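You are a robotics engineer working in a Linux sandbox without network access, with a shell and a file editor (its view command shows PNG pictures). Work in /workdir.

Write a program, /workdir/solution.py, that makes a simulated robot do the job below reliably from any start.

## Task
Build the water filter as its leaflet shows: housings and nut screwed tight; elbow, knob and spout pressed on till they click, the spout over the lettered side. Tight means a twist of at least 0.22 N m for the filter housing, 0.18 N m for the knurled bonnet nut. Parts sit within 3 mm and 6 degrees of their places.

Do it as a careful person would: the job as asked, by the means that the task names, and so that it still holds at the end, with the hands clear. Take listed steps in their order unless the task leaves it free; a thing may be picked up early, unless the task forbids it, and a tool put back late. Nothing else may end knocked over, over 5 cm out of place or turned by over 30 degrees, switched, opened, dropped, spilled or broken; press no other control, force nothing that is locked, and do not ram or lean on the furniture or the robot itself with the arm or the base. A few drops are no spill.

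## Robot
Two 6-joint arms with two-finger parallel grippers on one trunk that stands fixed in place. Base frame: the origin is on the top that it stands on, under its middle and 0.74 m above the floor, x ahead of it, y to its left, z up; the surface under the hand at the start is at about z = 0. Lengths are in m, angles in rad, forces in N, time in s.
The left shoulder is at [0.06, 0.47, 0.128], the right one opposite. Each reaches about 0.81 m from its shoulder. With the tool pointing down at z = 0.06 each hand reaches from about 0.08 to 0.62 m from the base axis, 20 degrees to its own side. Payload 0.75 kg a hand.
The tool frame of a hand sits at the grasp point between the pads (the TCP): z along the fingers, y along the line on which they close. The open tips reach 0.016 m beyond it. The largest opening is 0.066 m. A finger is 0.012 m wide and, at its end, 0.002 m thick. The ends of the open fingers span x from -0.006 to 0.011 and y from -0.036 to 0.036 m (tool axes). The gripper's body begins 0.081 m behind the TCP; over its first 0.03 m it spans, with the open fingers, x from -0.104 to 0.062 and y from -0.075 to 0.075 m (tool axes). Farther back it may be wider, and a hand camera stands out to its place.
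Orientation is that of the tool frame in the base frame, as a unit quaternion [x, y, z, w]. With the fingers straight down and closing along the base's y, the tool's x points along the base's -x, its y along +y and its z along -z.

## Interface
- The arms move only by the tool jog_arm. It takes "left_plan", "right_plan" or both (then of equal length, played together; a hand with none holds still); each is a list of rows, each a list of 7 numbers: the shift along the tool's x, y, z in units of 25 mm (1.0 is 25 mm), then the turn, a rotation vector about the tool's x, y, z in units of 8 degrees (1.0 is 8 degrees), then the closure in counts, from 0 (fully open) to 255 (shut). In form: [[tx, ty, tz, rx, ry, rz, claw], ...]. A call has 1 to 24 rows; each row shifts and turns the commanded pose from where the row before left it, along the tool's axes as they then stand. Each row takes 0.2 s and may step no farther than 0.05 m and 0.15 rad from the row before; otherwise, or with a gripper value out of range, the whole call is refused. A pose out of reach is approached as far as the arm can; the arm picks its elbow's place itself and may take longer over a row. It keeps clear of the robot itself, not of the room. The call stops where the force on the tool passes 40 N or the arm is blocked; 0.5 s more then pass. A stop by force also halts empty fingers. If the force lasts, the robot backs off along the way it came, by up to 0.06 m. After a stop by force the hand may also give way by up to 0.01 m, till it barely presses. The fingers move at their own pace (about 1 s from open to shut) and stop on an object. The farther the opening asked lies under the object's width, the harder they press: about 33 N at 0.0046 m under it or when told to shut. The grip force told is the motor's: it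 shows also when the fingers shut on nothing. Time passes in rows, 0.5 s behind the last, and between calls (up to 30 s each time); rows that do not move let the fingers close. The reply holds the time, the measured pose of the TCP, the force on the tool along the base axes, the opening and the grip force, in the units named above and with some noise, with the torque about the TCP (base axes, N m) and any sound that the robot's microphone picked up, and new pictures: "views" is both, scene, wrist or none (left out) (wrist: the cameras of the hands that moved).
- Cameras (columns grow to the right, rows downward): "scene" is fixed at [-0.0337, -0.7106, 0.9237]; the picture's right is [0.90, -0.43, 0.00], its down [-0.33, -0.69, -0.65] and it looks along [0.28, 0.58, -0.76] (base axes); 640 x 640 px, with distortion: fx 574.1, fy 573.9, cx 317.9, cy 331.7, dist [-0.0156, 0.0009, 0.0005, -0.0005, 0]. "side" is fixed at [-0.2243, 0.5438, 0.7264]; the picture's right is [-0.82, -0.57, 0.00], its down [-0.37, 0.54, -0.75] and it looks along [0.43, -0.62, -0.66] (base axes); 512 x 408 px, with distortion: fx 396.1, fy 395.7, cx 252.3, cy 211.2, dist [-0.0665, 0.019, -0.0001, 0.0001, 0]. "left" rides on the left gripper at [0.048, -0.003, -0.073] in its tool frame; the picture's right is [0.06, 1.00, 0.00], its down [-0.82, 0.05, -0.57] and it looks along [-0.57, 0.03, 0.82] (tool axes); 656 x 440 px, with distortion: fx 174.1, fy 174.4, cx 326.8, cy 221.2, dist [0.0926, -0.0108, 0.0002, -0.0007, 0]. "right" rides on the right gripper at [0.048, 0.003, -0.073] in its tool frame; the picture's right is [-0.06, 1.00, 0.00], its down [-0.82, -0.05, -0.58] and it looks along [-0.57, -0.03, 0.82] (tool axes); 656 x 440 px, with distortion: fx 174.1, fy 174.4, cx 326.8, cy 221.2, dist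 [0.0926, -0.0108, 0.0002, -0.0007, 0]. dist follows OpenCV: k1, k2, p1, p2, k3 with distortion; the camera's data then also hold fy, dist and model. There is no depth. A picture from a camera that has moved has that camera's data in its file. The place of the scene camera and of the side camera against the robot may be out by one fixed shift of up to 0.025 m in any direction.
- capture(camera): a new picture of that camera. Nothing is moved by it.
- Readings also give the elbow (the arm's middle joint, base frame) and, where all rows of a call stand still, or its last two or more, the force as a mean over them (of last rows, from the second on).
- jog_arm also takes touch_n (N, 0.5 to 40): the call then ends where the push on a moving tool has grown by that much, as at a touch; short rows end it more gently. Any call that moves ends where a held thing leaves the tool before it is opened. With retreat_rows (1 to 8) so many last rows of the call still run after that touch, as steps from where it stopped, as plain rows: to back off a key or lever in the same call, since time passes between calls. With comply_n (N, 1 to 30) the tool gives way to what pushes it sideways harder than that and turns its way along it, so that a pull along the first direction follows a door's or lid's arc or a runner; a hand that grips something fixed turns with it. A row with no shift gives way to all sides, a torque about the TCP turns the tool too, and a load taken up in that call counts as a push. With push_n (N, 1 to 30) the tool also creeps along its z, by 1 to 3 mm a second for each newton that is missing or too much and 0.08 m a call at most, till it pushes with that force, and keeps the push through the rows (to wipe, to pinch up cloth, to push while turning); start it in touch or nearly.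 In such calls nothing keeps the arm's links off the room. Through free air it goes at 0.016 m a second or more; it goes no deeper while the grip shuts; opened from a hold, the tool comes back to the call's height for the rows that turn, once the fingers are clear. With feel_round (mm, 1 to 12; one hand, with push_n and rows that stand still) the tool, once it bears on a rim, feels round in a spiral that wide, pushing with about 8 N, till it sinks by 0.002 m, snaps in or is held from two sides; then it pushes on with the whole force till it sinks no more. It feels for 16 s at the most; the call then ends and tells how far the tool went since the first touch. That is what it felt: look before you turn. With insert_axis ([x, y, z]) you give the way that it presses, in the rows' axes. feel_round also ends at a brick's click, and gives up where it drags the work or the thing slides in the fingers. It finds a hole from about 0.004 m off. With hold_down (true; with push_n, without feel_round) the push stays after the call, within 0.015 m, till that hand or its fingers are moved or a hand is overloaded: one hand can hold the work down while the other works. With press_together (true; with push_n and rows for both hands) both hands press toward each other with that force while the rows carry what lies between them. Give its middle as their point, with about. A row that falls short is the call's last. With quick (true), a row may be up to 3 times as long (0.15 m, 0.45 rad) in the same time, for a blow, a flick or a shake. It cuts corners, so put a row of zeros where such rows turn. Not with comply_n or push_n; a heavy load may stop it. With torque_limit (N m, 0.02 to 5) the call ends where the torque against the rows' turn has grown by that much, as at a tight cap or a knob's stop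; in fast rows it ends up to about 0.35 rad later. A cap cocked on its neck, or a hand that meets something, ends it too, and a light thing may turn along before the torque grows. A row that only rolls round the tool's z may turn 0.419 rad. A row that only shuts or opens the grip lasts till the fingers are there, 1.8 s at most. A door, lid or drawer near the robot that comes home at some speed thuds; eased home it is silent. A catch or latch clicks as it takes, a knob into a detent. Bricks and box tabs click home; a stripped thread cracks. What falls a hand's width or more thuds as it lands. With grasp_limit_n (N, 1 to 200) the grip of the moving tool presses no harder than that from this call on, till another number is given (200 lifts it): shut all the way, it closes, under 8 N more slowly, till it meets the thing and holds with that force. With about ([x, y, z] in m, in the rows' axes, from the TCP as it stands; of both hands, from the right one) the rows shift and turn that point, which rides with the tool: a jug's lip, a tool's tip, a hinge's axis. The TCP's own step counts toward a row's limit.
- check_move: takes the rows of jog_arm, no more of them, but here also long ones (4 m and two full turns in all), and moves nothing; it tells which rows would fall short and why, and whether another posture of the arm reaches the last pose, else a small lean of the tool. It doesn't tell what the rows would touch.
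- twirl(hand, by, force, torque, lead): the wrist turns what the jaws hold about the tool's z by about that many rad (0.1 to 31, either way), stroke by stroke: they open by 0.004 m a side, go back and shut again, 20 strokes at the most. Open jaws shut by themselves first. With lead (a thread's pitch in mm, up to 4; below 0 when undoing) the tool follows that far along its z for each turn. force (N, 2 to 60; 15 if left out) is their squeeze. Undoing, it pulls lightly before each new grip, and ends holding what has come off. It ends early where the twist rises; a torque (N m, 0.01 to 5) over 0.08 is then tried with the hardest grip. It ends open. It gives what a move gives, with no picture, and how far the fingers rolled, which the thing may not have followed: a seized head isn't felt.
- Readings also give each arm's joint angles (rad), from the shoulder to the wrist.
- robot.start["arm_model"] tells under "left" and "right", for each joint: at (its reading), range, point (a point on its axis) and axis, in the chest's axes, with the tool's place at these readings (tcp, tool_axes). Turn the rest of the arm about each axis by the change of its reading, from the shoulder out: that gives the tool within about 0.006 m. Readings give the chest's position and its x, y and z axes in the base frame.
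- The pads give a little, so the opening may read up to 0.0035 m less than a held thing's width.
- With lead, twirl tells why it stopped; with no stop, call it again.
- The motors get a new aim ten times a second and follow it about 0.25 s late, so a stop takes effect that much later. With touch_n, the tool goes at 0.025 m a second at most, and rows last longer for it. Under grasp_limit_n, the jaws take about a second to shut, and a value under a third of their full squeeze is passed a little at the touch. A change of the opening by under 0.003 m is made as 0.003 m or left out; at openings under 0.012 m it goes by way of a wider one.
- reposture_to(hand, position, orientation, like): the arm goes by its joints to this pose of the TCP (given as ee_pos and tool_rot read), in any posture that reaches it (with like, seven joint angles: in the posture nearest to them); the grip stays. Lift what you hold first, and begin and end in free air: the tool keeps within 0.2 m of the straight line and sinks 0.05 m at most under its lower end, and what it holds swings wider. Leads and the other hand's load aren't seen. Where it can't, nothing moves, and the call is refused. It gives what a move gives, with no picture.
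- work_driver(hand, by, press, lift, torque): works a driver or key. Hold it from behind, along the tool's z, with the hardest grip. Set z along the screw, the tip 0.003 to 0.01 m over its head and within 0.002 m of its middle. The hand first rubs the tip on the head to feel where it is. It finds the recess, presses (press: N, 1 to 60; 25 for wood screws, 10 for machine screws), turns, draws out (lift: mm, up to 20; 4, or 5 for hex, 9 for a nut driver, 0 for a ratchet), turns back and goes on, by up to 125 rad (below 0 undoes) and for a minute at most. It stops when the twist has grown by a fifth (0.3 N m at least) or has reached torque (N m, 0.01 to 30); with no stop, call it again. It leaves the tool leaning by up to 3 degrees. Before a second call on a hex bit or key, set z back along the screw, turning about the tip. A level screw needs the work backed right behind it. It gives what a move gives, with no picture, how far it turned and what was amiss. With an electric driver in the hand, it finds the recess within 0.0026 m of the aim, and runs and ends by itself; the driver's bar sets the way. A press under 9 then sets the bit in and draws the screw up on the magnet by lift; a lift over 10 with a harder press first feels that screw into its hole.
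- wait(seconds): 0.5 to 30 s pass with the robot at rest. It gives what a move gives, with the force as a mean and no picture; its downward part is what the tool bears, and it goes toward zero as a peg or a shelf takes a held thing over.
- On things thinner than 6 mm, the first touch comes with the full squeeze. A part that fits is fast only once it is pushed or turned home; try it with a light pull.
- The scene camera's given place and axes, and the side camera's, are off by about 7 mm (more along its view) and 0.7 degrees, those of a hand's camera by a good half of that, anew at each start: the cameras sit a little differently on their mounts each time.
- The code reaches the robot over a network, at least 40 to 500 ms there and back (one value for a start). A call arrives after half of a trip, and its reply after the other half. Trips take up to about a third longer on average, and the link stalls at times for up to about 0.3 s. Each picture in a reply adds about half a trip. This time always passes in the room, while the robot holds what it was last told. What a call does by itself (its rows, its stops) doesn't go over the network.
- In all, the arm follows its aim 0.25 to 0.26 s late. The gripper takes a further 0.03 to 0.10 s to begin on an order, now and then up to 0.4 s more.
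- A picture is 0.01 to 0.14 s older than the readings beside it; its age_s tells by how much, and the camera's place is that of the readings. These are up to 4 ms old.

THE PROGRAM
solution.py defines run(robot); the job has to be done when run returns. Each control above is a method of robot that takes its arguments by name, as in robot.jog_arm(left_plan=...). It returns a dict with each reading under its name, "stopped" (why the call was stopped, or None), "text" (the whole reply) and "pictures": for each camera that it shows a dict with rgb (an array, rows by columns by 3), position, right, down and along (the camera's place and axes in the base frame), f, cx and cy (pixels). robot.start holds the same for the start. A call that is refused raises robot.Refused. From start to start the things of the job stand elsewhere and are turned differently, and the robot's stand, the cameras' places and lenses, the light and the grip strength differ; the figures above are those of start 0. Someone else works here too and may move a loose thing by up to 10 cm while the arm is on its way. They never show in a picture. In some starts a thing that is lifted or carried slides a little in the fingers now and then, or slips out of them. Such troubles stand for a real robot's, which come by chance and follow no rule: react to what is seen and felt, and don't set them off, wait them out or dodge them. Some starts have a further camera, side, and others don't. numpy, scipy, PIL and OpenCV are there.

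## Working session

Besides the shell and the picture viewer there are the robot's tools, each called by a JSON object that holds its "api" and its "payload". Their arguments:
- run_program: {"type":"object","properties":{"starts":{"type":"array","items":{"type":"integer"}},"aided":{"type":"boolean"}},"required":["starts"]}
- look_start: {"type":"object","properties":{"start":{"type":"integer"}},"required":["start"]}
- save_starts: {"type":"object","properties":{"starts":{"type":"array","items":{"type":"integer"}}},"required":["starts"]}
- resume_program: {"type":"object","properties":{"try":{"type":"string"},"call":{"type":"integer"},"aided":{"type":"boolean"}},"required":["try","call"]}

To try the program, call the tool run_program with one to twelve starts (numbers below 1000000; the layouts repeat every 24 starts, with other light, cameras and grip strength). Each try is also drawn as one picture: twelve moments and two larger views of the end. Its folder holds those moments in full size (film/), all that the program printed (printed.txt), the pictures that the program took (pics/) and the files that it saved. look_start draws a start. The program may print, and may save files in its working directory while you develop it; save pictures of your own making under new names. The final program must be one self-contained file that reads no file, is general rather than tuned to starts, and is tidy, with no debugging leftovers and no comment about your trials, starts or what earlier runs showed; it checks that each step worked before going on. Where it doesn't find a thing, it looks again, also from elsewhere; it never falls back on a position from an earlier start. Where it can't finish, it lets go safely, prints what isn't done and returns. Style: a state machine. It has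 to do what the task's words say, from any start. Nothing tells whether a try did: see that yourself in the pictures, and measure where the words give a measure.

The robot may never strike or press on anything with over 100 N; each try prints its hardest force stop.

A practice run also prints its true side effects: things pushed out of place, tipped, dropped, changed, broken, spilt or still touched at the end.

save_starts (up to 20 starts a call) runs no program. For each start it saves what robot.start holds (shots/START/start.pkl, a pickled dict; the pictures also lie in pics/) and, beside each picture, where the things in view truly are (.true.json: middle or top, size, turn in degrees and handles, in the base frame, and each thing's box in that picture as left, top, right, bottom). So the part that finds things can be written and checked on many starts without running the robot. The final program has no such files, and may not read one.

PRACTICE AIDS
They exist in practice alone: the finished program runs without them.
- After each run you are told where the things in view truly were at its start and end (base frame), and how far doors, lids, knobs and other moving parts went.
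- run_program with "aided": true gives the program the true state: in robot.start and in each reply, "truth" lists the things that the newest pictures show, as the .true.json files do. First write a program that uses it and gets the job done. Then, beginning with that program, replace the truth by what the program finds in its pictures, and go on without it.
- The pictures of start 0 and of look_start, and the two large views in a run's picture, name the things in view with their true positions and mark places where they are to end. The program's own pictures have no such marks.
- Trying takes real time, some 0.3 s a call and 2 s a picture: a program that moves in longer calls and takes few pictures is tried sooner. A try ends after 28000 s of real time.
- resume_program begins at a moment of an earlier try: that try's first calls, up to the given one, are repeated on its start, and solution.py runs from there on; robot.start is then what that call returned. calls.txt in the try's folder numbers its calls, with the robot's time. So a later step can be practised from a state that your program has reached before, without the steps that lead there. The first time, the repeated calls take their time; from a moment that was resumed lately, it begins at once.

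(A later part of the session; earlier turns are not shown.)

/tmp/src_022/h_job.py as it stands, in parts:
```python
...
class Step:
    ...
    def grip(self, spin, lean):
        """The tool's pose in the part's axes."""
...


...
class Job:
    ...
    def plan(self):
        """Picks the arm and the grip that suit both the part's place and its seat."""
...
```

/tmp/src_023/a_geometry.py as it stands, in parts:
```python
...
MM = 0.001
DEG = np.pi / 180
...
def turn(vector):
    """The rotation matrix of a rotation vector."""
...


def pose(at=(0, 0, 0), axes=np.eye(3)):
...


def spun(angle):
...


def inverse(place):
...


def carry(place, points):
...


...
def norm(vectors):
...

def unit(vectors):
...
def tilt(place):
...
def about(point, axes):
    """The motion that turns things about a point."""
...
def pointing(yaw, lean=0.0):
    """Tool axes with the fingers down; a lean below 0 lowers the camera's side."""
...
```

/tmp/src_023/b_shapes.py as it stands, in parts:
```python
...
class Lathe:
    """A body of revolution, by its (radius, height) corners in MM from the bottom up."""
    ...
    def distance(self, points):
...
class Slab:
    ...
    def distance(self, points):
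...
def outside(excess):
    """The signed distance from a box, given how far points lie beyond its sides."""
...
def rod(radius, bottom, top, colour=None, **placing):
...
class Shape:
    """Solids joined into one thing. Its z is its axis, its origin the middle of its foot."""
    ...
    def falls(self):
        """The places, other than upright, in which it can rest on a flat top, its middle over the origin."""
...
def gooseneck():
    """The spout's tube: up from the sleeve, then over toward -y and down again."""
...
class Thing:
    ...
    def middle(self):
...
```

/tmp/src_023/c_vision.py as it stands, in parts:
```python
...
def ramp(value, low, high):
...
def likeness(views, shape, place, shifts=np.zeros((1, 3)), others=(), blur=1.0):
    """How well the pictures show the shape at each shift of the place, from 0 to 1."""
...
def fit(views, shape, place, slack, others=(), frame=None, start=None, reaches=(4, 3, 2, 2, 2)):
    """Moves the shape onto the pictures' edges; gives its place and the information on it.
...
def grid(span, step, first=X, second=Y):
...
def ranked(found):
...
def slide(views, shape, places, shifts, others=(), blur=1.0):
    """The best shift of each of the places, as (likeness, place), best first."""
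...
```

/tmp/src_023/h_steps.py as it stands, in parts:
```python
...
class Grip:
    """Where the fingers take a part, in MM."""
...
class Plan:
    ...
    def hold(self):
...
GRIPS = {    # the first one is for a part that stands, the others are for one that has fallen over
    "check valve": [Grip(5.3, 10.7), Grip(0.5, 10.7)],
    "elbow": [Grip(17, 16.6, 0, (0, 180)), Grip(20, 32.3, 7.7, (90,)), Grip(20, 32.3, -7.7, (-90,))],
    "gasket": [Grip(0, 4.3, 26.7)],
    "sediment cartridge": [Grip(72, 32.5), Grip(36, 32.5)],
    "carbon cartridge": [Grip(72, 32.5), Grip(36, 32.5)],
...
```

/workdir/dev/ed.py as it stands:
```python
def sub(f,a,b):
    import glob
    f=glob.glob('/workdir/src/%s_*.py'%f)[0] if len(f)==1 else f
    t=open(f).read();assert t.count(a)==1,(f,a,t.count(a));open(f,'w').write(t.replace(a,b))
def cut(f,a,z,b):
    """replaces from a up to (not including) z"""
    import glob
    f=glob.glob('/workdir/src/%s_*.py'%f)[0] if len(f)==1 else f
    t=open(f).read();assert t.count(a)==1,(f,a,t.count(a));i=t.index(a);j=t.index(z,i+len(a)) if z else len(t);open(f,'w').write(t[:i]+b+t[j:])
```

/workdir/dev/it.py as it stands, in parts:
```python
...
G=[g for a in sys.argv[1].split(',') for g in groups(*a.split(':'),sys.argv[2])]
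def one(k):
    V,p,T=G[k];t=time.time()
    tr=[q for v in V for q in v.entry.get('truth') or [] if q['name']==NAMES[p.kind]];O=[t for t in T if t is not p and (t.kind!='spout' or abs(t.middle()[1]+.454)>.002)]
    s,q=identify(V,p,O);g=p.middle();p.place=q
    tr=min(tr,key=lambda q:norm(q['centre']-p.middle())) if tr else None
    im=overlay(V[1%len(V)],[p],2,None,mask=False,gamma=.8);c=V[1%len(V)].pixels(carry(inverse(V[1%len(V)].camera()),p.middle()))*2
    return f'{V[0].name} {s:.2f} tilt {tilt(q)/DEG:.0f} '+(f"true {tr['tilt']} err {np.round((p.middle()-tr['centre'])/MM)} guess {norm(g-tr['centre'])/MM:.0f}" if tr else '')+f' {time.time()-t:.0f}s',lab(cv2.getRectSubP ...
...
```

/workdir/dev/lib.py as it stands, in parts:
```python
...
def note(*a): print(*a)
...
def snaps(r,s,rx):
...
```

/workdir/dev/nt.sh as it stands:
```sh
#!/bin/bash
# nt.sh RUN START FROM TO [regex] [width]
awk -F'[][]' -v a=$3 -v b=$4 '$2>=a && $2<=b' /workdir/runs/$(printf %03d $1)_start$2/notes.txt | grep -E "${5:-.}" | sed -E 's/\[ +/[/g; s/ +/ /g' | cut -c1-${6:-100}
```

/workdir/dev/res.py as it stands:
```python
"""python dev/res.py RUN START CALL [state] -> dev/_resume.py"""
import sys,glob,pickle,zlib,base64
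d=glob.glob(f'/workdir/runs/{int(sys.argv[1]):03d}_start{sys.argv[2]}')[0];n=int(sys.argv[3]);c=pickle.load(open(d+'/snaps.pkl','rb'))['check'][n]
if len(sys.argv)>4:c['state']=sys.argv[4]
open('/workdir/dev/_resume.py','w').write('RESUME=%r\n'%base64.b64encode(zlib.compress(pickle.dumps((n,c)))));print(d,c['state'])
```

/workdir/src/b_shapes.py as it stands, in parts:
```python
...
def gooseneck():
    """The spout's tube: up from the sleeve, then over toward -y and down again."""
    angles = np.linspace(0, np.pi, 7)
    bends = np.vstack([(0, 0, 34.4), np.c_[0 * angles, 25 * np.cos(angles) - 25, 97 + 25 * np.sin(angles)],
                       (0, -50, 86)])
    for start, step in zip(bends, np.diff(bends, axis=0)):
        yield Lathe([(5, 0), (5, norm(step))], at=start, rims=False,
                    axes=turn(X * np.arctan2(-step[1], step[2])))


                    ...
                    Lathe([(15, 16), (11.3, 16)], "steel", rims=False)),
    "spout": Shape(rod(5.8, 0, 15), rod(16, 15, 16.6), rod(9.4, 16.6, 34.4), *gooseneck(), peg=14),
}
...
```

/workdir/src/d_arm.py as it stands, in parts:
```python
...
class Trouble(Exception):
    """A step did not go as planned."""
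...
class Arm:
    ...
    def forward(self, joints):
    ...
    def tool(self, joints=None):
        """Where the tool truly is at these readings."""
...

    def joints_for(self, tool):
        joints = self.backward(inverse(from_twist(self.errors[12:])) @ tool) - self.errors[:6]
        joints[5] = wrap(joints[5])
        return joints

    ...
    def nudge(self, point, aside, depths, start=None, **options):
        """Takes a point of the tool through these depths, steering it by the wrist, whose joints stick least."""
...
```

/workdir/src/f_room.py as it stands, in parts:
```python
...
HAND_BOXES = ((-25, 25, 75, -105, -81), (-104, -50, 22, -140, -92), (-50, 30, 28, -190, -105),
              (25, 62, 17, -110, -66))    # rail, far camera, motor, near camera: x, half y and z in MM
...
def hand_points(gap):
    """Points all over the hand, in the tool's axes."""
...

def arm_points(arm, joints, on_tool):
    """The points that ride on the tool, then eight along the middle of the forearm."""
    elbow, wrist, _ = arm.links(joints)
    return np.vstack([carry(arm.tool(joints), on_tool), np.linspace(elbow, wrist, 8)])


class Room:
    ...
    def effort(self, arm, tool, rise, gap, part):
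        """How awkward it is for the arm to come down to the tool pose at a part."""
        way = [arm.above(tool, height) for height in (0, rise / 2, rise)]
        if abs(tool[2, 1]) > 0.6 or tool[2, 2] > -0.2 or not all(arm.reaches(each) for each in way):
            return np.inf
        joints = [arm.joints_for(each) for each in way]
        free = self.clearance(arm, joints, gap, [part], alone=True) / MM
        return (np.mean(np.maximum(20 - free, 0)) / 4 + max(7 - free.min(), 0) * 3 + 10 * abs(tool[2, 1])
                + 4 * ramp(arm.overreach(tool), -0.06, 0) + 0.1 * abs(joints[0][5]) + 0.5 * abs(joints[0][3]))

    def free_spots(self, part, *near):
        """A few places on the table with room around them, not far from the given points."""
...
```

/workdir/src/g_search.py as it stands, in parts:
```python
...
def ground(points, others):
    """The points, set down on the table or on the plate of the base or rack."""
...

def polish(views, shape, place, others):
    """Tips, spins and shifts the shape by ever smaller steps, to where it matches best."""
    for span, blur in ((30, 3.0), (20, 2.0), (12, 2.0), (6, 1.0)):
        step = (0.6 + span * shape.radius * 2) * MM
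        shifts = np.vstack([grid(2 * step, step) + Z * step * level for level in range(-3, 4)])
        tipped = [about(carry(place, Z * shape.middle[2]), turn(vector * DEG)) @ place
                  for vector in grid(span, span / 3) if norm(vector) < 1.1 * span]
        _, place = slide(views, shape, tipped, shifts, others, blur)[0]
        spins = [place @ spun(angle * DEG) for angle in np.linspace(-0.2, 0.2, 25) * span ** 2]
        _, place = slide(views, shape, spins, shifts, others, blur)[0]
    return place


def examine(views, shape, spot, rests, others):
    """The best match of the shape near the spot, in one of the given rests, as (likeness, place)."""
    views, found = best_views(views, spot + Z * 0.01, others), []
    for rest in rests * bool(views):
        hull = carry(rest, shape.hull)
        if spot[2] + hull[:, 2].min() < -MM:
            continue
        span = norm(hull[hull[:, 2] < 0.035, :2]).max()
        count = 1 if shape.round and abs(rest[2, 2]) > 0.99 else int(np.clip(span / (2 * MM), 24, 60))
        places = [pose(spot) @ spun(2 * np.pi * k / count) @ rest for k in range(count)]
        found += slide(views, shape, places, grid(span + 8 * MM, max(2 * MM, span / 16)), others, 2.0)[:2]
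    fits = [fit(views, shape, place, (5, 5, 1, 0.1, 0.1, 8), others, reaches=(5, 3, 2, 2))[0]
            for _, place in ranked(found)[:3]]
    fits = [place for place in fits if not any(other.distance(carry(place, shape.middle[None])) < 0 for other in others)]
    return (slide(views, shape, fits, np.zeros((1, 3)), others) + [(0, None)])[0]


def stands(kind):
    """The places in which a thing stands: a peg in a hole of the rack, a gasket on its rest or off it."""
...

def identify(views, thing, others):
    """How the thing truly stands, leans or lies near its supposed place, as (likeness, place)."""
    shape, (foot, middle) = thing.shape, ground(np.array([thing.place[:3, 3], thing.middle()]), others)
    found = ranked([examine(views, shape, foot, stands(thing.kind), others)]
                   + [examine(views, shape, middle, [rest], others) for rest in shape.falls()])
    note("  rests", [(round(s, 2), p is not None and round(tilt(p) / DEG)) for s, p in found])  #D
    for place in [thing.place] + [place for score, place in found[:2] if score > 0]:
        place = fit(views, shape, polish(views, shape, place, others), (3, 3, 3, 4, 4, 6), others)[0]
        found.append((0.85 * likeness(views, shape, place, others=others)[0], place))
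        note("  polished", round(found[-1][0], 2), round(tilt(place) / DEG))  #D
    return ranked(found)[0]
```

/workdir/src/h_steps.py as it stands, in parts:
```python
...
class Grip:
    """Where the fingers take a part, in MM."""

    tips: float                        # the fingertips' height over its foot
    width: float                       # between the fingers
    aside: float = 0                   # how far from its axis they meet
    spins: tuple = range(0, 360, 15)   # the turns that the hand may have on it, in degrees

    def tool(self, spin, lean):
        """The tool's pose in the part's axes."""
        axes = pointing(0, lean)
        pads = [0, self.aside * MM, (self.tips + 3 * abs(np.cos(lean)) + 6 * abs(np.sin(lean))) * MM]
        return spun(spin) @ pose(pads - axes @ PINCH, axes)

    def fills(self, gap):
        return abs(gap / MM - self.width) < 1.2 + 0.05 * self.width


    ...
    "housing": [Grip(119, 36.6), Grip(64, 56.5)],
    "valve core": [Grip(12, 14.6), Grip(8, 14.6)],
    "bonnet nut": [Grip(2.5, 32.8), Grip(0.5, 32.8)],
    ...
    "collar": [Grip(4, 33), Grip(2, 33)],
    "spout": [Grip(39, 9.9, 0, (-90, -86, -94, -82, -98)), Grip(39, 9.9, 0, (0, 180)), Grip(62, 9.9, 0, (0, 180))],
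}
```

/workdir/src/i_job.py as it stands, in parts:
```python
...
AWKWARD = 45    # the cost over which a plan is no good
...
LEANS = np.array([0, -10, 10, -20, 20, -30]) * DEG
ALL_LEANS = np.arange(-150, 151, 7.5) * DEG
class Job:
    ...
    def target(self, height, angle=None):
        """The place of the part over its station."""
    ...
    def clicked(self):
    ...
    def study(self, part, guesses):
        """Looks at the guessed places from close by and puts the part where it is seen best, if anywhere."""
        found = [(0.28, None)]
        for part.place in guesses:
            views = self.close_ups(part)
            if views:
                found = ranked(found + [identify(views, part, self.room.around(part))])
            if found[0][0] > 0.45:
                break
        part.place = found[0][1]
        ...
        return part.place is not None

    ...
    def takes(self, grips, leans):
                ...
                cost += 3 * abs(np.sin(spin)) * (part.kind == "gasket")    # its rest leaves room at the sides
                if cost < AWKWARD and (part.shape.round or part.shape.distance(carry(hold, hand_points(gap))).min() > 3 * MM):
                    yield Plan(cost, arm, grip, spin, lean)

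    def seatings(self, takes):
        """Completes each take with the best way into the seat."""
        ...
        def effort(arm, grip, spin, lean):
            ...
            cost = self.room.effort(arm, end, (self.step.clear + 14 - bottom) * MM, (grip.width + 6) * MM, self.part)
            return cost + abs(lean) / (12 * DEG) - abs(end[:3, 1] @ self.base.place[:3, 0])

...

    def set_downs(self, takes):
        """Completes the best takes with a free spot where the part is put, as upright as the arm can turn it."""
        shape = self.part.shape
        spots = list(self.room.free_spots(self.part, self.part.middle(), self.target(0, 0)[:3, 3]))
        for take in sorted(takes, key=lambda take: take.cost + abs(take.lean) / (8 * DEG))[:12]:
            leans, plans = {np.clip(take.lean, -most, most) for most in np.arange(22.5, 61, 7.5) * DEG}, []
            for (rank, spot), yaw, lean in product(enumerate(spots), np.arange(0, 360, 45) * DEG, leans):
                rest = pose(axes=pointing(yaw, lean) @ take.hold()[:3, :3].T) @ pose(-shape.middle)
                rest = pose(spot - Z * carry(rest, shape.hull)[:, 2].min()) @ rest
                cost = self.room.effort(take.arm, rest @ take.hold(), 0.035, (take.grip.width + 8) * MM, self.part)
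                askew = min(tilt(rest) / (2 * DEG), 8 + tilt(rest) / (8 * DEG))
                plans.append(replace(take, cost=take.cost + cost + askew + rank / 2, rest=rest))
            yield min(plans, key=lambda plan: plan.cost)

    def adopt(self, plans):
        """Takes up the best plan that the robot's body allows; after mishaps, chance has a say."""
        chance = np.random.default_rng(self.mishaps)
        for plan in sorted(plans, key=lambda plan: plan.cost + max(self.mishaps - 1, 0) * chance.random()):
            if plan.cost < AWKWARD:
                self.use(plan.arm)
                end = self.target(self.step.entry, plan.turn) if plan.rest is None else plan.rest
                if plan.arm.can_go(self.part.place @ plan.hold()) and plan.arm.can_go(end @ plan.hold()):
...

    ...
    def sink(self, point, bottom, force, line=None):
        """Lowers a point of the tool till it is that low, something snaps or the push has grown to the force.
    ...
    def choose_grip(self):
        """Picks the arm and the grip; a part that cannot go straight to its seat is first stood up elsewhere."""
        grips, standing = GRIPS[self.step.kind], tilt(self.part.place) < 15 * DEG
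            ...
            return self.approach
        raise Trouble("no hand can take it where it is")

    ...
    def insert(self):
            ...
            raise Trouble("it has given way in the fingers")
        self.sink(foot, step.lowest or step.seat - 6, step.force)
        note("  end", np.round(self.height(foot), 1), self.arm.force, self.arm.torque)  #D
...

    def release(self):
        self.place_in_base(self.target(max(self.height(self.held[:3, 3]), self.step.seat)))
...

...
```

View /workdir/view/a.png

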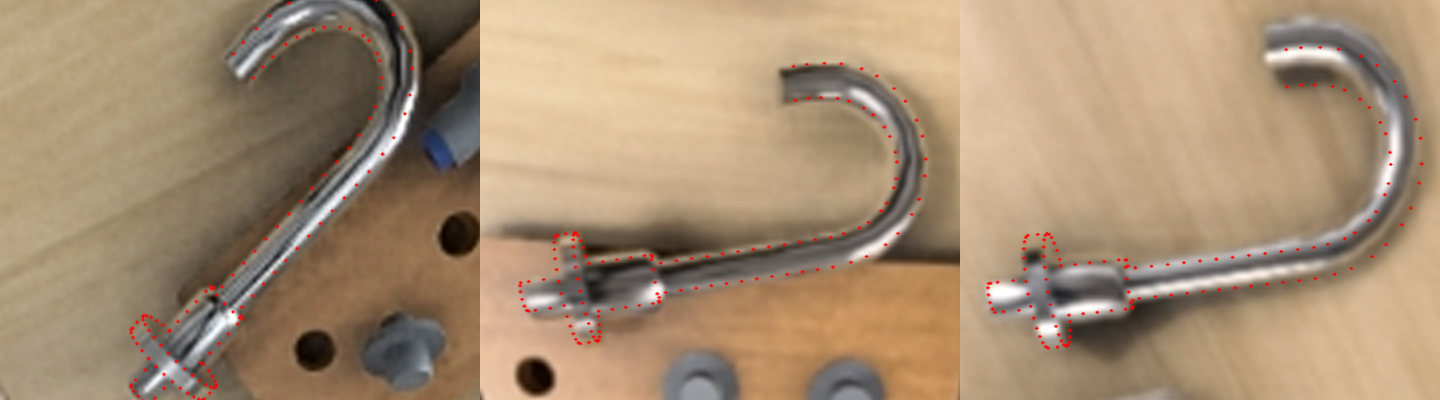

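```bash
cd /workdir/dev; export OMP_NUM_THREADS=1 OPENBLAS_NUM_THREADS=1; cat > _t.py <<'E'
from lib import *
R=[]
for r,s in((21,11),(22,19),(22,20),(22,22),(22,23),(23,31),(23,35),(23,38)):
  try:
    for v,p,T in list(snaps(r,s,'spout (hover|at) '))[:2]:
        O=[t for t in T if t is not p];q=fit([v],p.shape,p.place,(5,5,.7,2,2,5),O)[0];R.append([likeness([v],p.shape,q,others=O)[0],*(inverse(v.tool())@q-inverse(v.tool())@p.place)[:3,3]/MM])
  except Exception as e: print(r,s,e)
print(len(R),np.mean(R[::2],0),np.mean(R[1::2],0))
E
python _t.py; cat > _e.py <<'E'
from ed import *
sub('b','''    angles = np.linspace(0, np.pi, 7)
    bends = np.vstack([(0, 0, 34.4), np.c_[0 * angles, 25 * np.cos(angles) - 25, 97 + 25 * np.sin(angles)],
                       (0, -50, 86)])''','''    angles = np.linspace(0, np.pi, 8)
    bends = np.vstack([(0, 0, 40), np.c_[0 * angles, 26 * np.cos(angles) - 26, 97 + 26.5 * np.sin(angles)],
                       (0, -52, 87)])''')
sub('b','rod(5.8, 0, 15), rod(16, 15, 16.6), rod(9.4, 16.6, 34.4)','rod(5.5, 0, 14), rod(15.5, 14, 19), rod(8, 19, 40)')
cut('g','def polish(','def examine(','''def clashes(shape, place, others):
    """Whether a part with a peg would pass, by more than that peg, through the table or another thing."""
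    points = carry(place, shape.hull[shape.hull[:, 2] > shape.peg][::3])
    return shape.peg and min([points[:, 2].min()] + [other.distance(points).min() for other in others]) < -4 * MM


def polish(views, shape, place, others):
    """Spins, tips and shifts the shape by ever smaller steps, to where it matches best."""

    def best(places, step):
        shifts = np.vstack([grid(2 * step, step) + Z * step * level for level in range(-3, 4)])
        found = slide(views, shape, places, shifts, others, 2.0)
        return next((place for _, place in found if not clashes(shape, place, others)), found[0][1])

    for span in (30, 15, 7.5):
        step = (0.6 + span * shape.radius * 1.5) * MM
        place = best([place @ spun(angle * DEG) for angle in np.linspace(-0.2, 0.2, 25) * span ** 2], step)
        place = best([about(carry(place, Z * height), turn(vector * DEG)) @ place for vector in grid(span, span / 3)
                      for height in (shape.peg, shape.middle[2]) if norm(vector) < 1.1 * span], step)
    return fit(views, shape, place, (4, 4, 4, 6, 6, 6), others, pose(carry(place, shape.middle)))[0]


''')
cut('g','def identify(',None,'''def identify(views, thing, others):
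    """How the thing truly stands, leans or lies near its supposed place, as (likeness, place)."""
    shape, (foot, middle) = thing.shape, ground(np.array([thing.place[:3, 3], thing.middle()]), others)
    found = ranked([examine(views, shape, foot, stands(thing.kind), others)]
                   + [examine(views, shape, middle, [rest], others) for rest in shape.falls()])
    propped = examine(views, shape, middle * [1, 1, 0] + Z * 0.012, shape.falls(), [])
    note("  rests", [(round(s, 2), p is not None and round(tilt(p) / DEG)) for s, p in [propped] + found[:3]])  #D
    for place in [thing.place] + [place for score, place in found[:2] + [propped] if score > 0.12]:
        place = polish(views, shape, place, others)
        found.append((0.87 * likeness(views, shape, place, others=others)[0], place))
        note("  polished", round(found[-1][0], 2), round(tilt(place) / DEG))  #D
    return ranked([(score, place) for score, place in found if score > 0 and not clashes(shape, place, others)] + [(0, None)])[0]
''')
sub('it.py','s,q=identify(V,p,O);g=p.middle();p.place=q','s,q=identify(V,p,O);g=p.middle();p.place=q=p.place if q is None else q')
sub('it.py',"def one(k):","G=G[eval(sys.argv[3])] if len(sys.argv)>3 else G\ndef one(k):")
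E
python _e.py; python _t.py; timeout 560 python it.py 23:39,23:25,23:35 'spout close #(8.|9.|29.|30[0-5]|32.|33[0-6]|88.|890|9(08|10|12|3[1-5])|9(88|90|92)|10(44|46|48|5[0-3]))$'
```

```text
8 [ 0.671 -0.447 -0.023  0.287] [ 0.675 -0.648 -0.048  0.484]
8 [0.649 0.813 0.093 0.037] [ 0.648  0.756  0.132 -0.11 ]
spout close #80 0.42 tilt 90 true 89 err [-4. -2. -2.] guess 15 57s
spout close #87 0.41 tilt 90 true 89 err [-4. -2. -1.] guess 18 56s
spout close #94 0.31 tilt 0 true 89 err [20. 81. 50.] guess 125 60s
spout close #294 0.41 tilt 90 true 89 err [-4. -2. -2.] guess 13 47s
spout close #301 0.45 tilt 88 true 89 err [-5. -3. -3.] guess 98 45s
spout close #81 0.29 tilt 98 true 26 err [270. 674. -43.] guess 773 40s
spout close #86 0.23 tilt 98 true 26 err [268. 930. -41.] guess 902 46s
spout close #95 0.53 tilt 26 true 26 err [-7. -2. -0.] guess 16 50s
spout close #325 0.40 tilt 99 true 98 err [-7. -0. -0.] guess 11 57s
spout close #332 0.43 tilt 98 true 98 err [-7. -0. -1.] guess 23 44s
spout close #886 0.31 tilt 106 true 96 err [ 8. 10.  8.] guess 125 63s
spout close #908 0.43 tilt 94 true 96 err [ 6.  3. -1.] guess 5 44s
spout close #931 0.31 tilt 107 true 96 err [10. 10. 10.] guess 122 57s
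spout close #988 0.44 tilt 94 true 96 err [ 7. -2. -1.] guess 22 19s
spout close #1044 0.39 tilt 95 true 96 err [ 7. -2. -0.] guess 97 55s
spout close #1050 0.29 tilt 5 true 96 err [-93. 144.  68.] guess 159 29s
```

```bash
cd /workdir/dev; export OMP_NUM_THREADS=1 OPENBLAS_NUM_THREADS=1; cat > _t.py <<'E'
from lib import *
for n in('lab','edge_map'): setattr(View,n,lru_cache(100)(getattr(View,n).__wrapped__))
G=[]
for r,s in((23,31),(23,35),(23,38)):
    R=list(snaps(r,s,'spout (close|hover|at) '))[:5];G.append(([r[0] for r in R],R[-1][1].place,[t for t in R[-1][2] if t is not R[-1][1]]))
def model(f0,f1,rf,rs,s1,rs2=None):
    return Shape(rod(5.5,0,f0),rod(rf,f0,f1),Lathe([(0,f1),(rs,f1),(rs2 or rs,s1),(0,s1)]),*gooseneck(),peg=14)
for p in((15,16.6,16,9.4,34.4),(14,19,15.5,8,40),(14,19,15.5,8.5,38),(14,18,15.7,9,37),(14,18,15.7,9,37,8.5),(14,19,15.5,9,38,8),(14,18.5,15.5,8.5,36.5)):
    S=model(*p);L=[];D=[]
    for V,q,O in G:
        q=fit(V,S,q,(5,5,.7,2,2,5),O)[0];L.append(likeness(V,S,q,others=O)[0])
        D.append([(inverse(v.tool())@(fit([v],S,q,(5,5,.7,2,2,5),O)[0]-q))[0,3]/MM for v in V])
    print(p,np.round(np.mean(L),3),np.round(np.mean(D,0),1))
E
python _t.py
```

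```text
(15, 16.6, 16, 9.4, 34.4) 0.663 [-1.2 -0.7 -1.8 -0.3 -1.4]
(14, 19, 15.5, 8, 40) 0.637 [-0.2  0.2 -0.3  0.6 -0.3]
(14, 19, 15.5, 8.5, 38) 0.643 [-0.2  0.1 -0.3 -0.3 -0.4]
(14, 18, 15.7, 9, 37) 0.651 [-0.6 -0.1 -1.  -0.6 -0.9]
(14, 18, 15.7, 9, 37, 8.5) 0.647 [-0.5  0.1 -1.  -0.3 -0.8]
(14, 19, 15.5, 9, 38, 8) 0.641 [-0.1  0.2 -0.3  0.6 -0.4]
(14, 18.5, 15.5, 8.5, 36.5) 0.646 [-0.2  0.1 -0.4 -0.3 -0.5]
```

```bash
cd /workdir/dev; cat > _e.py <<'E'
from ed import *
sub('b','rod(8, 19, 40)','rod(8.5, 19, 39)')
sub('b','[(0, 0, 40), np.c_','[(0, 0, 39), np.c_')
sub('d','''    def joints_for(''','''    def crowding(self, joints):
        """How far the hand reaches into the space that the robot keeps free round its shoulder."""
        points = carry(self.forward(joints), np.outer((0, -0.05, -0.1), Z))
        return ((0.127, 0.136, 0.136) - norm(points - self.shoulder + Z * 0.058)).max()

    def joints_for(''')
sub('f','''0.5 * abs(joints[0][3]))
''','''0.5 * abs(joints[0][3])
                + 45 * ramp(arm.crowding(joints[0]), -0.012, 0.008) ** 2)
''')
sub('h','[Grip(12, 14.6), Grip(8, 14.6)]','[Grip(12, 14.6), Grip(8, 14.6), Grip(1.5, 14.6)]')
sub('h','[Grip(39, 9.9, 0, (-90, -86, -94, -82, -98)), Grip(39, 9.9, 0, (0, 180)), Grip(62, 9.9, 0, (0, 180))]','[Grip(21.5, 17, 0, (-90, -86, -94, -82, -98)), Grip(21.5, 17), Grip(40, 9.9)]')
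cut('i','    def set_downs(','    def adopt(','''    def set_downs(self, takes):
        """Completes the best takes with a free spot where the part is stood up or, if it has a peg, laid handily."""
        part, shape = self.part, self.part.shape
        spots = list(self.room.free_spots(part, part.middle(), self.target(0, 0)[:3, 3]))
        for take in sorted(takes, key=lambda take: take.cost + abs(take.lean) / (8 * DEG))[:12]:
            gap, plans = (take.grip.width + 12) * MM, []
            leans = {np.clip(take.lean + side * 90 * DEG * bool(shape.peg), -most, most)
                     for side in (-1, 1) for most in np.arange(22.5, 61, 7.5) * DEG}
            for (rank, spot), yaw, lean in product(enumerate(spots), np.arange(0, 360, 45) * DEG, leans):
                rest = pose(axes=pointing(yaw, lean) @ take.hold()[:3, :3].T) @ pose(-shape.middle)
                rest = pose(spot - Z * carry(rest, shape.hull)[:, 2].min()) @ rest
                cost = take.cost + rank / 2 + self.room.effort(take.arm, rest @ take.hold(), 0.035, gap, part)
                if shape.peg:
                    again = rest @ take.grip.tool(take.spin, np.clip(take.lean, -45 * DEG, 45 * DEG))
                    cost += 10 * abs(rest[2, 2]) + min(self.room.effort(take.arm, again, 0.035, gap, part), 12)
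                else:
                    cost += min(tilt(rest) / (2 * DEG), 8 + tilt(rest) / (8 * DEG))
                plans.append(replace(take, cost=cost, rest=rest))
            yield min(plans, key=lambda plan: plan.cost)

''')
cut('i','''        """Picks the arm and the grip;''','''        raise Trouble("no hand can''','''        """Picks the arm and the grip; a part that cannot go straight to its seat is first put elsewhere."""
        grips, peg, standing = GRIPS[self.step.kind], self.part.shape.peg, tilt(self.part.place) < 15 * DEG
        if standing and self.adopt(self.seatings(self.takes(grips[:1], LEANS)), AWKWARD / 2):
            return self.approach
        takes = list(self.takes(grips if standing or peg else grips[1:] or grips, ALL_LEANS))
        direct = [take for take in takes if peg or take.grip is grips[0]]
        if self.adopt(self.seatings(direct), AWKWARD) or self.adopt(self.set_downs(takes), 1.5 * AWKWARD):
            return self.approach
''')
sub('i','def adopt(self, plans):','def adopt(self, plans, most):')
sub('i','            if plan.cost < AWKWARD:\n','            if plan.cost < most:\n')
sub('i','found = [(0.28, None)]','found = [(0.28 if part.shape.colours else 0.34, None)]')
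sub('i','if found[0][0] > 0.45:','if found[0][0] > 0.4:')
E
python _e.py; cd ..; dev/nt.sh 23 35 815 860 '==' 60; python dev/res.py 23 36 495; cat > dev/_h.py <<'E'
def halt(job,name): return name=='choose_grip' and job.step.kind=='bonnet nut' or job.mishaps>3
E
python build.py dev dev/_resume.py dev/_h.py
```

```text
[816] == insert collar t 1401.6 real 2121 cpu 191 MB 369
[827] == release collar t 1411.1 real 2142 cpu 191 MB 369
[830] == fasten collar t 1415.6 real 2147 cpu 192 MB 369
[830] == inspect collar t 1415.6 real 2147 cpu 192 MB 369
[831] == choose collar t 1416.6 real 2149 cpu 192 MB 369
[831] == scrutinise spout t 1416.6 real 2149 cpu 192 MB 369
[837] == choose_grip spout t 1430.6 real 2177 cpu 203 MB 372
[839] == approach spout t None real 2184 cpu 204 MB 372
[847] == grasp spout t 1460.9 real 2198 cpu 204 MB 378
[849] == bring spout t 1463.7 real 2201 cpu 204 MB 378
[854] == insert spout t 1479.4 real 2219 cpu 205 MB 382
/workdir/runs/023_start36 choose_grip
2071 lines
```

{"api": "resume_program", "payload": {"try": "023_start36", "call": 495, "aided": true}}

```text
start 36: the program ran to its end; ended at 1366 s after 187 calls; force stops 0; side effects: none; picture: runs/026_start36/film.png
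truly, at the start (base frame, m): filter base middle [0.18, -0.042, 0.028], turned -79.0 degrees; green check valve middle [0.048, 0.157, 0.006], turned -60.0 degrees; red gasket middle [0.112, 0.324, 0.014], turned -60.0 degrees; pleated sediment cartridge middle [0.234, 0.188, 0.043], turned -91.0 degrees; cartridge stopper middle [0.226, -0.398, 0.024], turned -90.0 degrees; red gasket middle [0.158, 0.244, 0.014], turned -60.0 degrees; carbon cartridge middle [0.354, 0.167, 0.043], turned -86.0 degrees; cartridge stopper middle [0.225, -0.448, 0.024], turned -90.0 degrees; brass valve core middle [0.092, -0.36, 0.023], turned -64.0 degrees; spout collar middle [0.025, -0.217, 0.008], turned -66.0 degrees; inlet elbow middle [0.226, -0.33, 0.029], turned -90.0 degrees; filter housing middle [0.365, 0.065, 0.065], turned -113.0 degrees; filter housing middle [0.408, 0.291, 0.065], turned -124.0 degrees; knurled bonnet nut middle [0.272, -0.249, 0.007], turned -113.0 degrees; blue tap knob middle [0.345, -0.292, 0.012], turned -107.0 degrees; gooseneck spout middle [0.199, -0.506, 0.072], turned -91.0 degrees
truly, at the end (base frame, m): filter base middle [0.18, -0.042, 0.028], turned -79.0 degrees; red gasket middle [0.182, -0.051, 0.032], turned 6.0 degrees; pleated sediment cartridge middle [0.166, 0.033, 0.087], turned -20.0 degrees; cartridge stopper middle [0.183, -0.05, 0.131], turned -96.0 degrees; red gasket middle [0.166, 0.033, 0.032], turned -173.0 degrees; carbon cartridge middle [0.182, -0.05, 0.087], turned 84.0 degrees; cartridge stopper middle [0.166, 0.033, 0.131], turned 70.0 degrees; brass valve core middle [0.194, -0.114, 0.053], turned 53.0 degrees; spout collar middle [0.025, -0.217, 0.008], turned -66.0 degrees; inlet elbow middle [0.154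, 0.098, 0.061], turned -80.0 degrees; filter housing middle [0.182, -0.05, 0.1], turned 178.0 degrees; filter housing middle [0.166, 0.033, 0.1], turned -88.0 degrees; knurled bonnet nut middle [0.272, -0.249, 0.007], turned -113.0 degrees; blue tap knob middle [0.345, -0.292, 0.012], turned -107.0 degrees; gooseneck spout middle [0.199, -0.505, 0.072], turned -91.0 degrees; gasket rest middle [0.134, 0.286, 0.006], turned -63.0 degrees
```

```bash
cd /workdir; dev/nt.sh 26 36 0 2000 'PLAN|TROUBLE|STUDY|CHECK|hold|peck|pressed|INSPECT|== (search|set_down|choose_grip)' 130; python dev/res.py 23 35 831; python build.py dev dev/_resume.py dev/_h.py
```

```text
[495] == choose_grip valve core t 1011.5 real 1 cpu 1 MB 102
[498] CHECK right hand would fall short: row 10, 11, 12, 13, 14, 15, 16 (row 10: the arm would meet the robot's body; short by 0.0
[499] CHECK right hand would fall short: row 12, 13, 14, 15 (row 12: the arm would meet the robot's body; short by 0.009 m and 0.0
[500] CHECK right hand would fall short: row 9, 10, 11, 12, 13, 14, 15, 16 (row 9: the arm would meet the robot's body; short by 0
[501] CHECK right hand would fall short: row 10, 11, 12, 13, 14, 15, 16 (row 10: the arm would meet the robot's body; short by 0.0
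[502] CHECK right hand would fall short: row 10, 11, 12, 13, 14, 15, 16 (row 10: the arm would meet the robot's body; short by 0.0
[503] CHECK right hand would fall short: row 12, 15 (row 12: the arm would meet the robot's body; short by 0.01 m and 0.0 rad; ano
[504] CHECK right hand would fall short: row 9, 10, 11, 12, 13, 14, 15, 16 (row 9: the arm would meet the robot's body; short by 0
[505] CHECK right hand would fall short: row 9, 10, 11, 12, 13, 14, 15, 16 (row 9: the arm would meet the robot's body; short by 0
[506] CHECK right hand would fall short: row 12, 13, 14, 15, 16 (row 12: the arm would meet the robot's body; short by 0.019 m and
[507] CHECK right hand would fall short: row 9, 10, 11, 12, 13, 14, 15, 16 (row 9: the arm would meet the robot's body; short by 0
[508] CHECK right hand would fall short: row 9, 10, 11, 12, 13, 14, 15, 16 (row 9: the arm would meet the robot's body; short by 0
[509] CHECK right hand would fall short: row 11, 12, 13, 14, 15, 16 (row 11: the arm would meet the robot's body; short by 0.016 m
[510] CHECK right hand would fall short: row 9, 10, 11, 12, 13, 14, 15, 16 (row 9: the arm would meet the robot's body; short by 0
[511] CHECK right hand would fall short: row 12, 15 (row 12: the arm would meet the robot's body; short by 0.011 m and 0.0 rad; an
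[512] CHECK right hand would fall short: row 9, 10, 11, 12, 13, 14, 15, 16 (row 9: the arm would meet the robot's body; short by 0
[513] CHECK right hand would fall short: row 9, 10, 11, 12, 13, 14, 15, 16 (row 9: the arm would meet the robot's body; short by 0
[514] CHECK right hand would fall short: row 9, 10, 11, 12, 13, 14, 15, 16 (row 9: the arm would meet the robot's body; short by 0
[515] CHECK right hand would fall short: row 11, 12, 13, 14, 15, 16 (row 11: the arm would meet the robot's body; short by 0.015 m
[516] CHECK right hand would fall short: row 9, 10, 11, 12, 13, 14, 15, 16 (row 9: the arm would meet the robot's body; short by 0
[517] CHECK right hand would fall short: row 9, 10, 11, 12, 13, 14, 15, 16 (row 9: the arm would meet the robot's body; short by 0
[518] CHECK right hand would fall short: row 9, 10, 11, 12, 13, 14, 15, 16 (row 9: the arm would meet the robot's body; short by 0
[519] CHECK right hand would fall short: row 9, 10, 11, 12, 13, 14, 15, 16 (row 9: the arm would meet the robot's body; short by 0
[520] CHECK right hand would fall short: row 9, 10, 11, 12, 13, 14, 15, 16 (row 9: the arm would meet the robot's body; short by 0
[521] CHECK right hand would fall short: row 11, 12, 13, 14, 15, 16 (row 11: the arm would meet the robot's body; short by 0.011 m
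[522] CHECK right hand would fall short: row 9, 10, 11, 12, 13, 14, 15, 16 (row 9: the arm would meet the robot's body; short by 0
[523] CHECK right hand would fall short: row 12, 13, 14, 15, 16 (row 12: the arm would meet the robot's body; short by 0.009 m and
[524] CHECK right hand would fall short: row 9, 10, 11, 12, 13, 14, 15, 16 (row 9: the arm would meet the robot's body; short by 0
[525] CHECK right hand would fall short: row 9, 10, 11, 12, 13, 14, 15, 16 (row 9: the arm would meet the robot's body; short by 0
[526] CHECK right hand would fall short: row 9, 10, 11, 12, 13, 14, 15, 16 (row 9: the arm would meet the robot's body; short by 0
[527] CHECK right hand would fall short: row 9, 10, 11, 12, 13, 14, 15, 16 (row 9: the arm would meet the robot's body; short by 0
[528] CHECK right hand would fall short: row 9, 10, 11, 12, 13, 14, 15, 16 (row 9: the arm would meet the robot's body; short by 0
[529] CHECK right hand would fall short: row 9, 10, 11, 12, 13, 14, 15, 16 (row 9: the arm would meet the robot's body; short by 0
[530] CHECK right hand would fall short: row 11, 12, 13, 14, 15, 16 (row 11: the arm would meet the robot's body; short by 0.015 m
[531] CHECK right hand would fall short: row 9, 10, 11, 12, 13, 14, 15, 16 (row 9: the arm would meet the robot's body; short by 0
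[532] CHECK right hand would fall short: row 9, 10, 11, 12, 13, 14, 15, 16 (row 9: the arm would meet the robot's body; short by 0
[533] CHECK right hand would fall short: row 9, 10, 11, 12, 13, 14, 15, 16 (row 9: the arm would meet the robot's body; short by 0
[534] CHECK right hand would fall short: row 9, 10, 11, 12, 13, 14, 15, 16 (row 9: the arm would meet the robot's body; short by 0
[535] CHECK right hand would fall short: row 9, 10, 11, 12, 13, 14, 15, 16 (row 9: the arm would meet the robot's body; short by 0
[536] CHECK right hand would fall short: row 9, 10, 11, 12, 13, 14, 15, 16 (row 9: the arm would meet the robot's body; short by 0
[537] CHECK right hand would fall short: row 9, 10, 11, 12, 13, 14, 15, 16 (row 9: the arm would meet the robot's body; short by 0
[538] CHECK right hand would fall short: row 9, 10, 11, 12, 13, 14, 15, 16 (row 9: the arm would meet the robot's body; short by 0
[539] CHECK right hand would fall short: row 9, 10, 11, 12, 13, 14, 15, 16 (row 9: the arm would meet the robot's body; short by 0
[540] CHECK right hand would fall short: row 9, 10, 11, 12, 13, 14, 15, 16 (row 9: the arm would meet the robot's body; short by 0
[541] CHECK right hand would fall short: row 9, 10, 11, 12, 13, 14, 15, 16 (row 9: the arm would meet the robot's body; short by 0
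[542] CHECK right hand would fall short: row 9, 10, 11, 12, 13, 14, 15, 16 (row 9: the arm would meet the robot's body; short by 0
[543] CHECK right hand would fall short: row 9, 10, 11, 12, 13, 14, 15, 16 (row 9: the arm would meet the robot's body; short by 0
[544] CHECK right hand would fall short: row 9, 10, 11, 12, 13, 14, 15, 16 (row 9: the arm would meet the robot's body; short by 0
[545] CHECK right hand would fall short: row 9, 10, 11, 12, 13, 14, 15, 16 (row 9: the arm would meet the robot's body; short by 0
[546] CHECK right hand would fall short: row 9, 10, 11, 12, 13, 14, 15, 16 (row 9: the arm would meet the robot's body; short by 0
[547] CHECK right hand would fall short: row 9, 10, 11, 12, 13, 14, 15, 16 (row 9: the arm would meet the robot's body; short by 0
[549] PLAN valve core right 12.6 tips 1.5 lean 38 yaws 75 135 rest (array([360., -100., 0.]), 0)
[558] == set_down valve core t 1080.8 real 78 cpu 27 MB 159
[566] hold [0.4 0. 0.4 -0.1 1.1 -0.2] [0.39 0.37] gap 0.0146
[572] == search valve core t 1100.8 real 98 cpu 28 MB 176
[625] STUDY valve core 0.39 (array([360., -104., 23.]), 0)
[625] == choose_grip valve core t 1257.8 real 274 cpu 85 MB 273
[627] PLAN valve core right 2.1 tips 12 lean -10 yaws 45 102 rest False
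[641] hold [0. 0.1 0.3 0.1 -1.3 -0.1] [0.41 0.4 ] gap 0.0146
[643] hold [0.2 -0.1 0.3 -0.1 -0.3 0.1] [0.42 0.41] gap 0.0146
[648] hold [-0.1 -0. -0.3 -0.3 6.7 0.1] [0.38 0.36] gap 0.0146
[668] pressed 30.8 [-1.3 -3.7 31.7]
[682] INSPECT valve core 0.28 [0.4 -0.2 1.2 0.1 -0.2 -0. ] at seat [0.283]
[682] == choose_grip bonnet nut t 1365.6 real 391 cpu 96 MB 290
/workdir/runs/023_start35 scrutinise
2071 lines
```

{"api": "resume_program", "payload": {"try": "023_start35", "call": 831, "aided": true}}

```text
start 35: the program ran to its end; ended at 1916 s after 167 calls; force stops 2, the hardest at 41 N; side effects: filter spout is still touched; picture: runs/027_start35/film.png
truly, at the start (base frame, m): filter base middle [0.166, -0.03, 0.028], turned -104.0 degrees; red gasket middle [0.031, 0.29, 0.014], turned -84.0 degrees; pleated sediment cartridge middle [0.169, 0.23, 0.043], turned -79.0 degrees; cartridge stopper middle [0.249, -0.358, 0.024], turned -86.0 degrees; red gasket middle [0.04, 0.199, 0.014], turned -84.0 degrees; carbon cartridge middle [0.287, 0.281, 0.043], turned -107.0 degrees; cartridge stopper middle [0.253, -0.408, 0.024], turned -86.0 degrees; brass valve core middle [0.12, -0.349, 0.023], turned -101.0 degrees; spout collar middle [0.047, -0.174, 0.008], turned -95.0 degrees; inlet elbow middle [0.244, -0.291, 0.029], turned -86.0 degrees; filter housing middle [0.347, 0.101, 0.065], turned -104.0 degrees; filter housing middle [0.381, 0.226, 0.065], turned -112.0 degrees; knurled bonnet nut middle [0.384, -0.286, 0.007], turned -88.0 degrees; blue tap knob middle [0.36, -0.34, 0.012], turned -108.0 degrees; gooseneck spout middle [0.236, -0.465, 0.072], turned -86.0 degrees; fittings rack middle [0.25, -0.373, 0.011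], turned -86.0 degrees
truly, at the end (base frame, m): filter base middle [0.166, -0.03, 0.028], turned -104.0 degrees; red gasket middle [0.164, -0.038, 0.032], turned -24.0 degrees; pleated sediment cartridge middle [0.185, 0.043, 0.087], turned -31.0 degrees; cartridge stopper middle [0.185, 0.042, 0.131], turned -58.0 degrees; red gasket middle [0.186, 0.043, 0.033], turned -50.0 degrees; carbon cartridge middle [0.164, -0.039, 0.087], turned -121.0 degrees; cartridge stopper middle [0.164, -0.039, 0.131], turned -25.0 degrees; brass valve core middle [0.148, -0.102, 0.053], turned -2.0 degrees; spout collar middle [0.134, -0.157, 0.038], turned 149.0 degrees; inlet elbow middle [0.201, 0.107, 0.061], turned -104.0 degrees; filter housing middle [0.164, -0.039, 0.1], turned -94.0 degrees; filter housing middle [0.185, 0.043, 0.1], turned -100.0 degrees; knurled bonnet nut middle [0.148, -0.102, 0.05], turned -89.0 degrees; blue tap knob middle [0.148, -0.102, 0.078], turned -62.0 degrees; gooseneck spout middle [0.101, -0.15, 0.099], turned -108.0 degrees; fittings rack middle [0.249, -0.373, 0.011], turned -86.0 degrees
spout, approach: stopped in row 1 (right hand): the force on the tool passed its limit at 
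spout, approach: stopped in row 14 (right hand): the force on the tool passed its limit at
spout, align: the fingers did not close on it
```

```bash
cd /workdir; dev/nt.sh 27 35 0 2000 'PLAN|TROUBLE|STUDY|hold|SLID|peck|pressed|INSPECT|== (search|set_down|align|insert)|  end|\] gap|TRUE (shut|near|after|free|at)|snap|part moved' 125 | head -50; dev/nt.sh 27 35 839 852 'creep|travel' 80
```

```text
[840] STUDY spout 0.65 (array([242., -465., 72.]), 0)
[842] PLAN spout right 1.5 tips 21.5 lean -10 yaws -173 169 rest False
[845] part moved [-0. -0.1 0.1 46. 13.1 -16.4] [0.639]
[854] part moved [0. -0.5 0. -38.6 -4.4 -40.4] [0.547]
[854] TRUE at [405.6 171.2 72. ] [0.007, 0.137] yaw 18.0 tilt 1 | mine [402.4 174.1 73.8] 1 | base [0.166, -0.03] -104.0
[856] TROUBLE stopped in row 1 (right hand): the force on the tool passed its limit at 40 N (the readings are from after the 
[860] == search spout t 1490.1 real 1626 cpu 57 MB 195
[879] STUDY spout 0.57 (array([237., -466., 71.]), 4)
[889] STUDY spout 0.57 (array([237., -466., 71.]), 4)
[891] PLAN spout right 1.3 tips 21.5 lean 0 yaws -176 165 rest False
[894] part moved [0.1 -0.1 0. 50.9 10.6 -21.2] [0.618]
[896] TROUBLE stopped in row 14 (right hand): the force on the tool passed its limit at 41 N (the readings are from after the
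[900] == search spout t 1655.0 real 1923 cpu 248 MB 234
[919] STUDY spout 0.64 (array([241., -465., 72.]), 0)
[929] STUDY spout 0.62 (array([241., -465., 72.]), 0)
[931] PLAN spout right 2.4 tips 21.5 lean -20 yaws -172 173 rest False
[934] part moved [-0.1 -1. 0.2 -37.5 -2.9 42.6] [0.633]
[939] part moved [0.3 0.6 -0.4 37. -4.7 7.4] [0.502]
[939] TRUE at [405.4 172.2 72. ] [0.008, 0.137] yaw 18.0 tilt 0 | mine [403.1 174. 74. ] 0 | base [0.166, -0.03] -104.0
[940] gap 0.0167
[940] pinch [1.4 0. 12.7] gap 0.0167
[940] TRUE shut [405.4 172.2 72. ] [0.008, 0.137] yaw 18.0 tilt 0 | mine [403.1 174. 74. ] 0 | base [0.166, -0.03] -104.0
[947] hold [0.3 0. 1.8 0. 3.9 0.5] [0.6 0.59] gap 0.0167
[949] hold [0.6 0.1 1.8 0.3 5. 0.8] [0.58 0.57] gap 0.0167
[949] TRUE near [131.4 -22.9 118. ] [0.051, 0.184] yaw -1.0 tilt 4 | mine [130.7 -20. 119.4] 0 | base [0.166, -0.03] -104.0
[949] == insert spout t 1837.3 real 2250 cpu 447 MB 245
[954] peck [0. -0.1 48. ] [0.5 0.6 46.1] [1.1 -0.4 14.1]
[955] peck [-0.1 -0.6 48. ] [-0.5 1.2 46.4] [2.1 1.7 10.2]
[956] peck [-0.1 -0.6 48. ] [0.3 0.1 46.2] [0.6 -2. 9.2]
[957] peck [0. -1.1 48. ] [1.1 -2. 44.9] [1.3 1. 4.5]
[960] peck [0.1 -1.1 48. ] [0.5 -1.9 45.4] [-0.7 -2.3 16.1]
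[961] peck [-0. -0.7 48. ] [0.1 -2.4 44.8] [0. -0.1 16.8]
[962] peck [-0. -0.7 48. ] [-0.5 -1.8 44.7] [2.6 0.9 17.6]
[963] peck [0.2 -0.4 48. ] [-0.7 0.5 45.1] [2.6 0.3 16.9]
[964] peck [0.2 -0.6 48. ] [1.6 1.2 45.5] [3.1 0.9 19.8]
[965] peck [0.2 -0.6 48. ] [-0.6 0.1 44.9] [0.9 -0.5 14.4]
[966] peck [0.5 -0.5 48. ] [-0.3 0.1 45. ] [2.4 1.8 14.4]
[967] peck [1. -0.7 48. ] [0.2 0.1 45. ] [3. 2.2 14.8]
[968] peck [1.3 -0.8 48. ] [1.1 -0.3 45.3] [2.2 1.8 14.1]
[969] peck [0.6 -3.9 48. ] [0.7 -4. 44.2] [2.5 1.9 10.5]
[970] peck [-0.8 -3.5 48. ] [0.2 -5.9 41.2] [-2.6 -0.7 2.9]
[971] hold [0.4 0.1 -1.4 -0.5 7. 0.8] [0.5 0.49] gap 0.0167
[979] end 38.9 [5.9 6.8 33.2] [-0.19 -0.01 0.21]
[982] TRUE free [134.8 -32.3 100. ] [0.029, 0.171] yaw -5.0 tilt 12 | mine [130. -20.8 102.8] 0 | base [0.166, -0.03] -104.0
[993] INSPECT spout 0.32 [0.6 -1.4 5.9 -0.9 0.8 11.4] at seat [0.262]
[993] TRUE after [134.8 -32.3 100. ] [0.029, 0.171] yaw -5.0 tilt 12 | mine [130. -20.8 95.9] 0 | base [0.166, -0.03] -104.0
[993] == align spout t 1901.8 real 2409 cpu 456 MB 255
[998] TROUBLE the fingers did not close on it
[839] travel 18 margin 35 ends [58. 58.]
[843] travel 45 margin 16 ends [58. 44.]
[847] creep [0.1 -0.6 -8.5]
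[848] creep [-2.4 -0.6 -5.3]
[849] creep [-4. -1.3 -4.7]
[850] creep [-4. -0.7 -4.6]
[851] creep [-2. -0.8 -4.5]
[852] creep [-1.9 -0.8 -4.4]
```

```bash
cd /workdir/dev; cat > _e.py <<'E'
from ed import *
sub('f','''def arm_points(''','''def fits_hand(shape, hold, gap):
    """Whether the hand, at this pose in the shape's axes, keeps off it."""
    points = carry(inverse(hold), shape.hull) / MM
    body = min(outside(np.maximum((x0, -y, z0) - points, points - (x1, y, z1))).min() for x0, x1, y, z0, z1 in HAND_BOXES)
    return body > 5 and (shape.round or shape.distance(carry(hold, hand_points(gap))).min() > 3 * MM)


def arm_points(''')
sub('i','if cost < AWKWARD and (part.shape.round or part.shape.distance(carry(hold, hand_points(gap))).min() > 3 * MM):','if cost < AWKWARD and fits_hand(part.shape, hold, gap):')
sub('h','[Grip(21.5, 17, 0, (-90, -86, -94, -82, -98)), Grip(21.5, 17), Grip(40, 9.9)]','[Grip(39.5, 9.9, 0, (-90, -86, -94, -82, -98), -20), Grip(21.5, 16.7), Grip(39.5, 9.9)]')
sub('h','''in degrees

''','''in degrees
    lean: float = 0                    # the hand's lean that suits it best, in degrees

''')
sub('i','return cost + abs(lean) / (12 * DEG) -','return cost + abs(lean / DEG - grip.lean) / 12 -')
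sub('g','''    propped = examine(''','''    if found[0][0] > 0.55:
        return found[0]
    propped = examine(''')
cut('i','''        self.sink(foot, step.lowest or step.seat - 6, step.force)''','''    def release(''','''        off = carry(self.arm.tool(), foot) - centre
        if norm(off[:2]) > 3 * MM:    # it has tipped: the mouth holds its foot while the hand rights it
            self.arm.nudge(foot, unit(off[:2]) * 2 * MM - off[:2], [0], push=1)
        self.sink(foot, step.lowest or step.seat - 6, step.force)
        note("  end", np.round(self.height(foot), 1), self.arm.force, self.arm.torque)  #D
        return self.rock if step.clicks and not step.press and not self.clicked() else self.release

    def rock(self):
        """Pushes a part that has jammed from a little to each side, till it clicks."""
        foot, centre = self.held[:3, 3], self.target(0)[:3, 3]
        for aside in np.array([0 * X, X, Y, -X, -Y]) * 2.5 * MM:
            self.arm.nudge(foot, (centre + aside - carry(self.arm.tool(), foot))[:2], [0, 0], push=2)
            self.sink(foot, self.step.seat - 6, self.step.force)
            if self.clicked():
                return self.release
        raise Trouble("it does not click")

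''')
E
python _e.py; cd ..; cat > dev/_h.py <<'E'
def halt(job,name): return job.mishaps>3 and name=='choose'
E
python build.py dev dev/_resume.py dev/_h.py
```

```text
2094 lines
```

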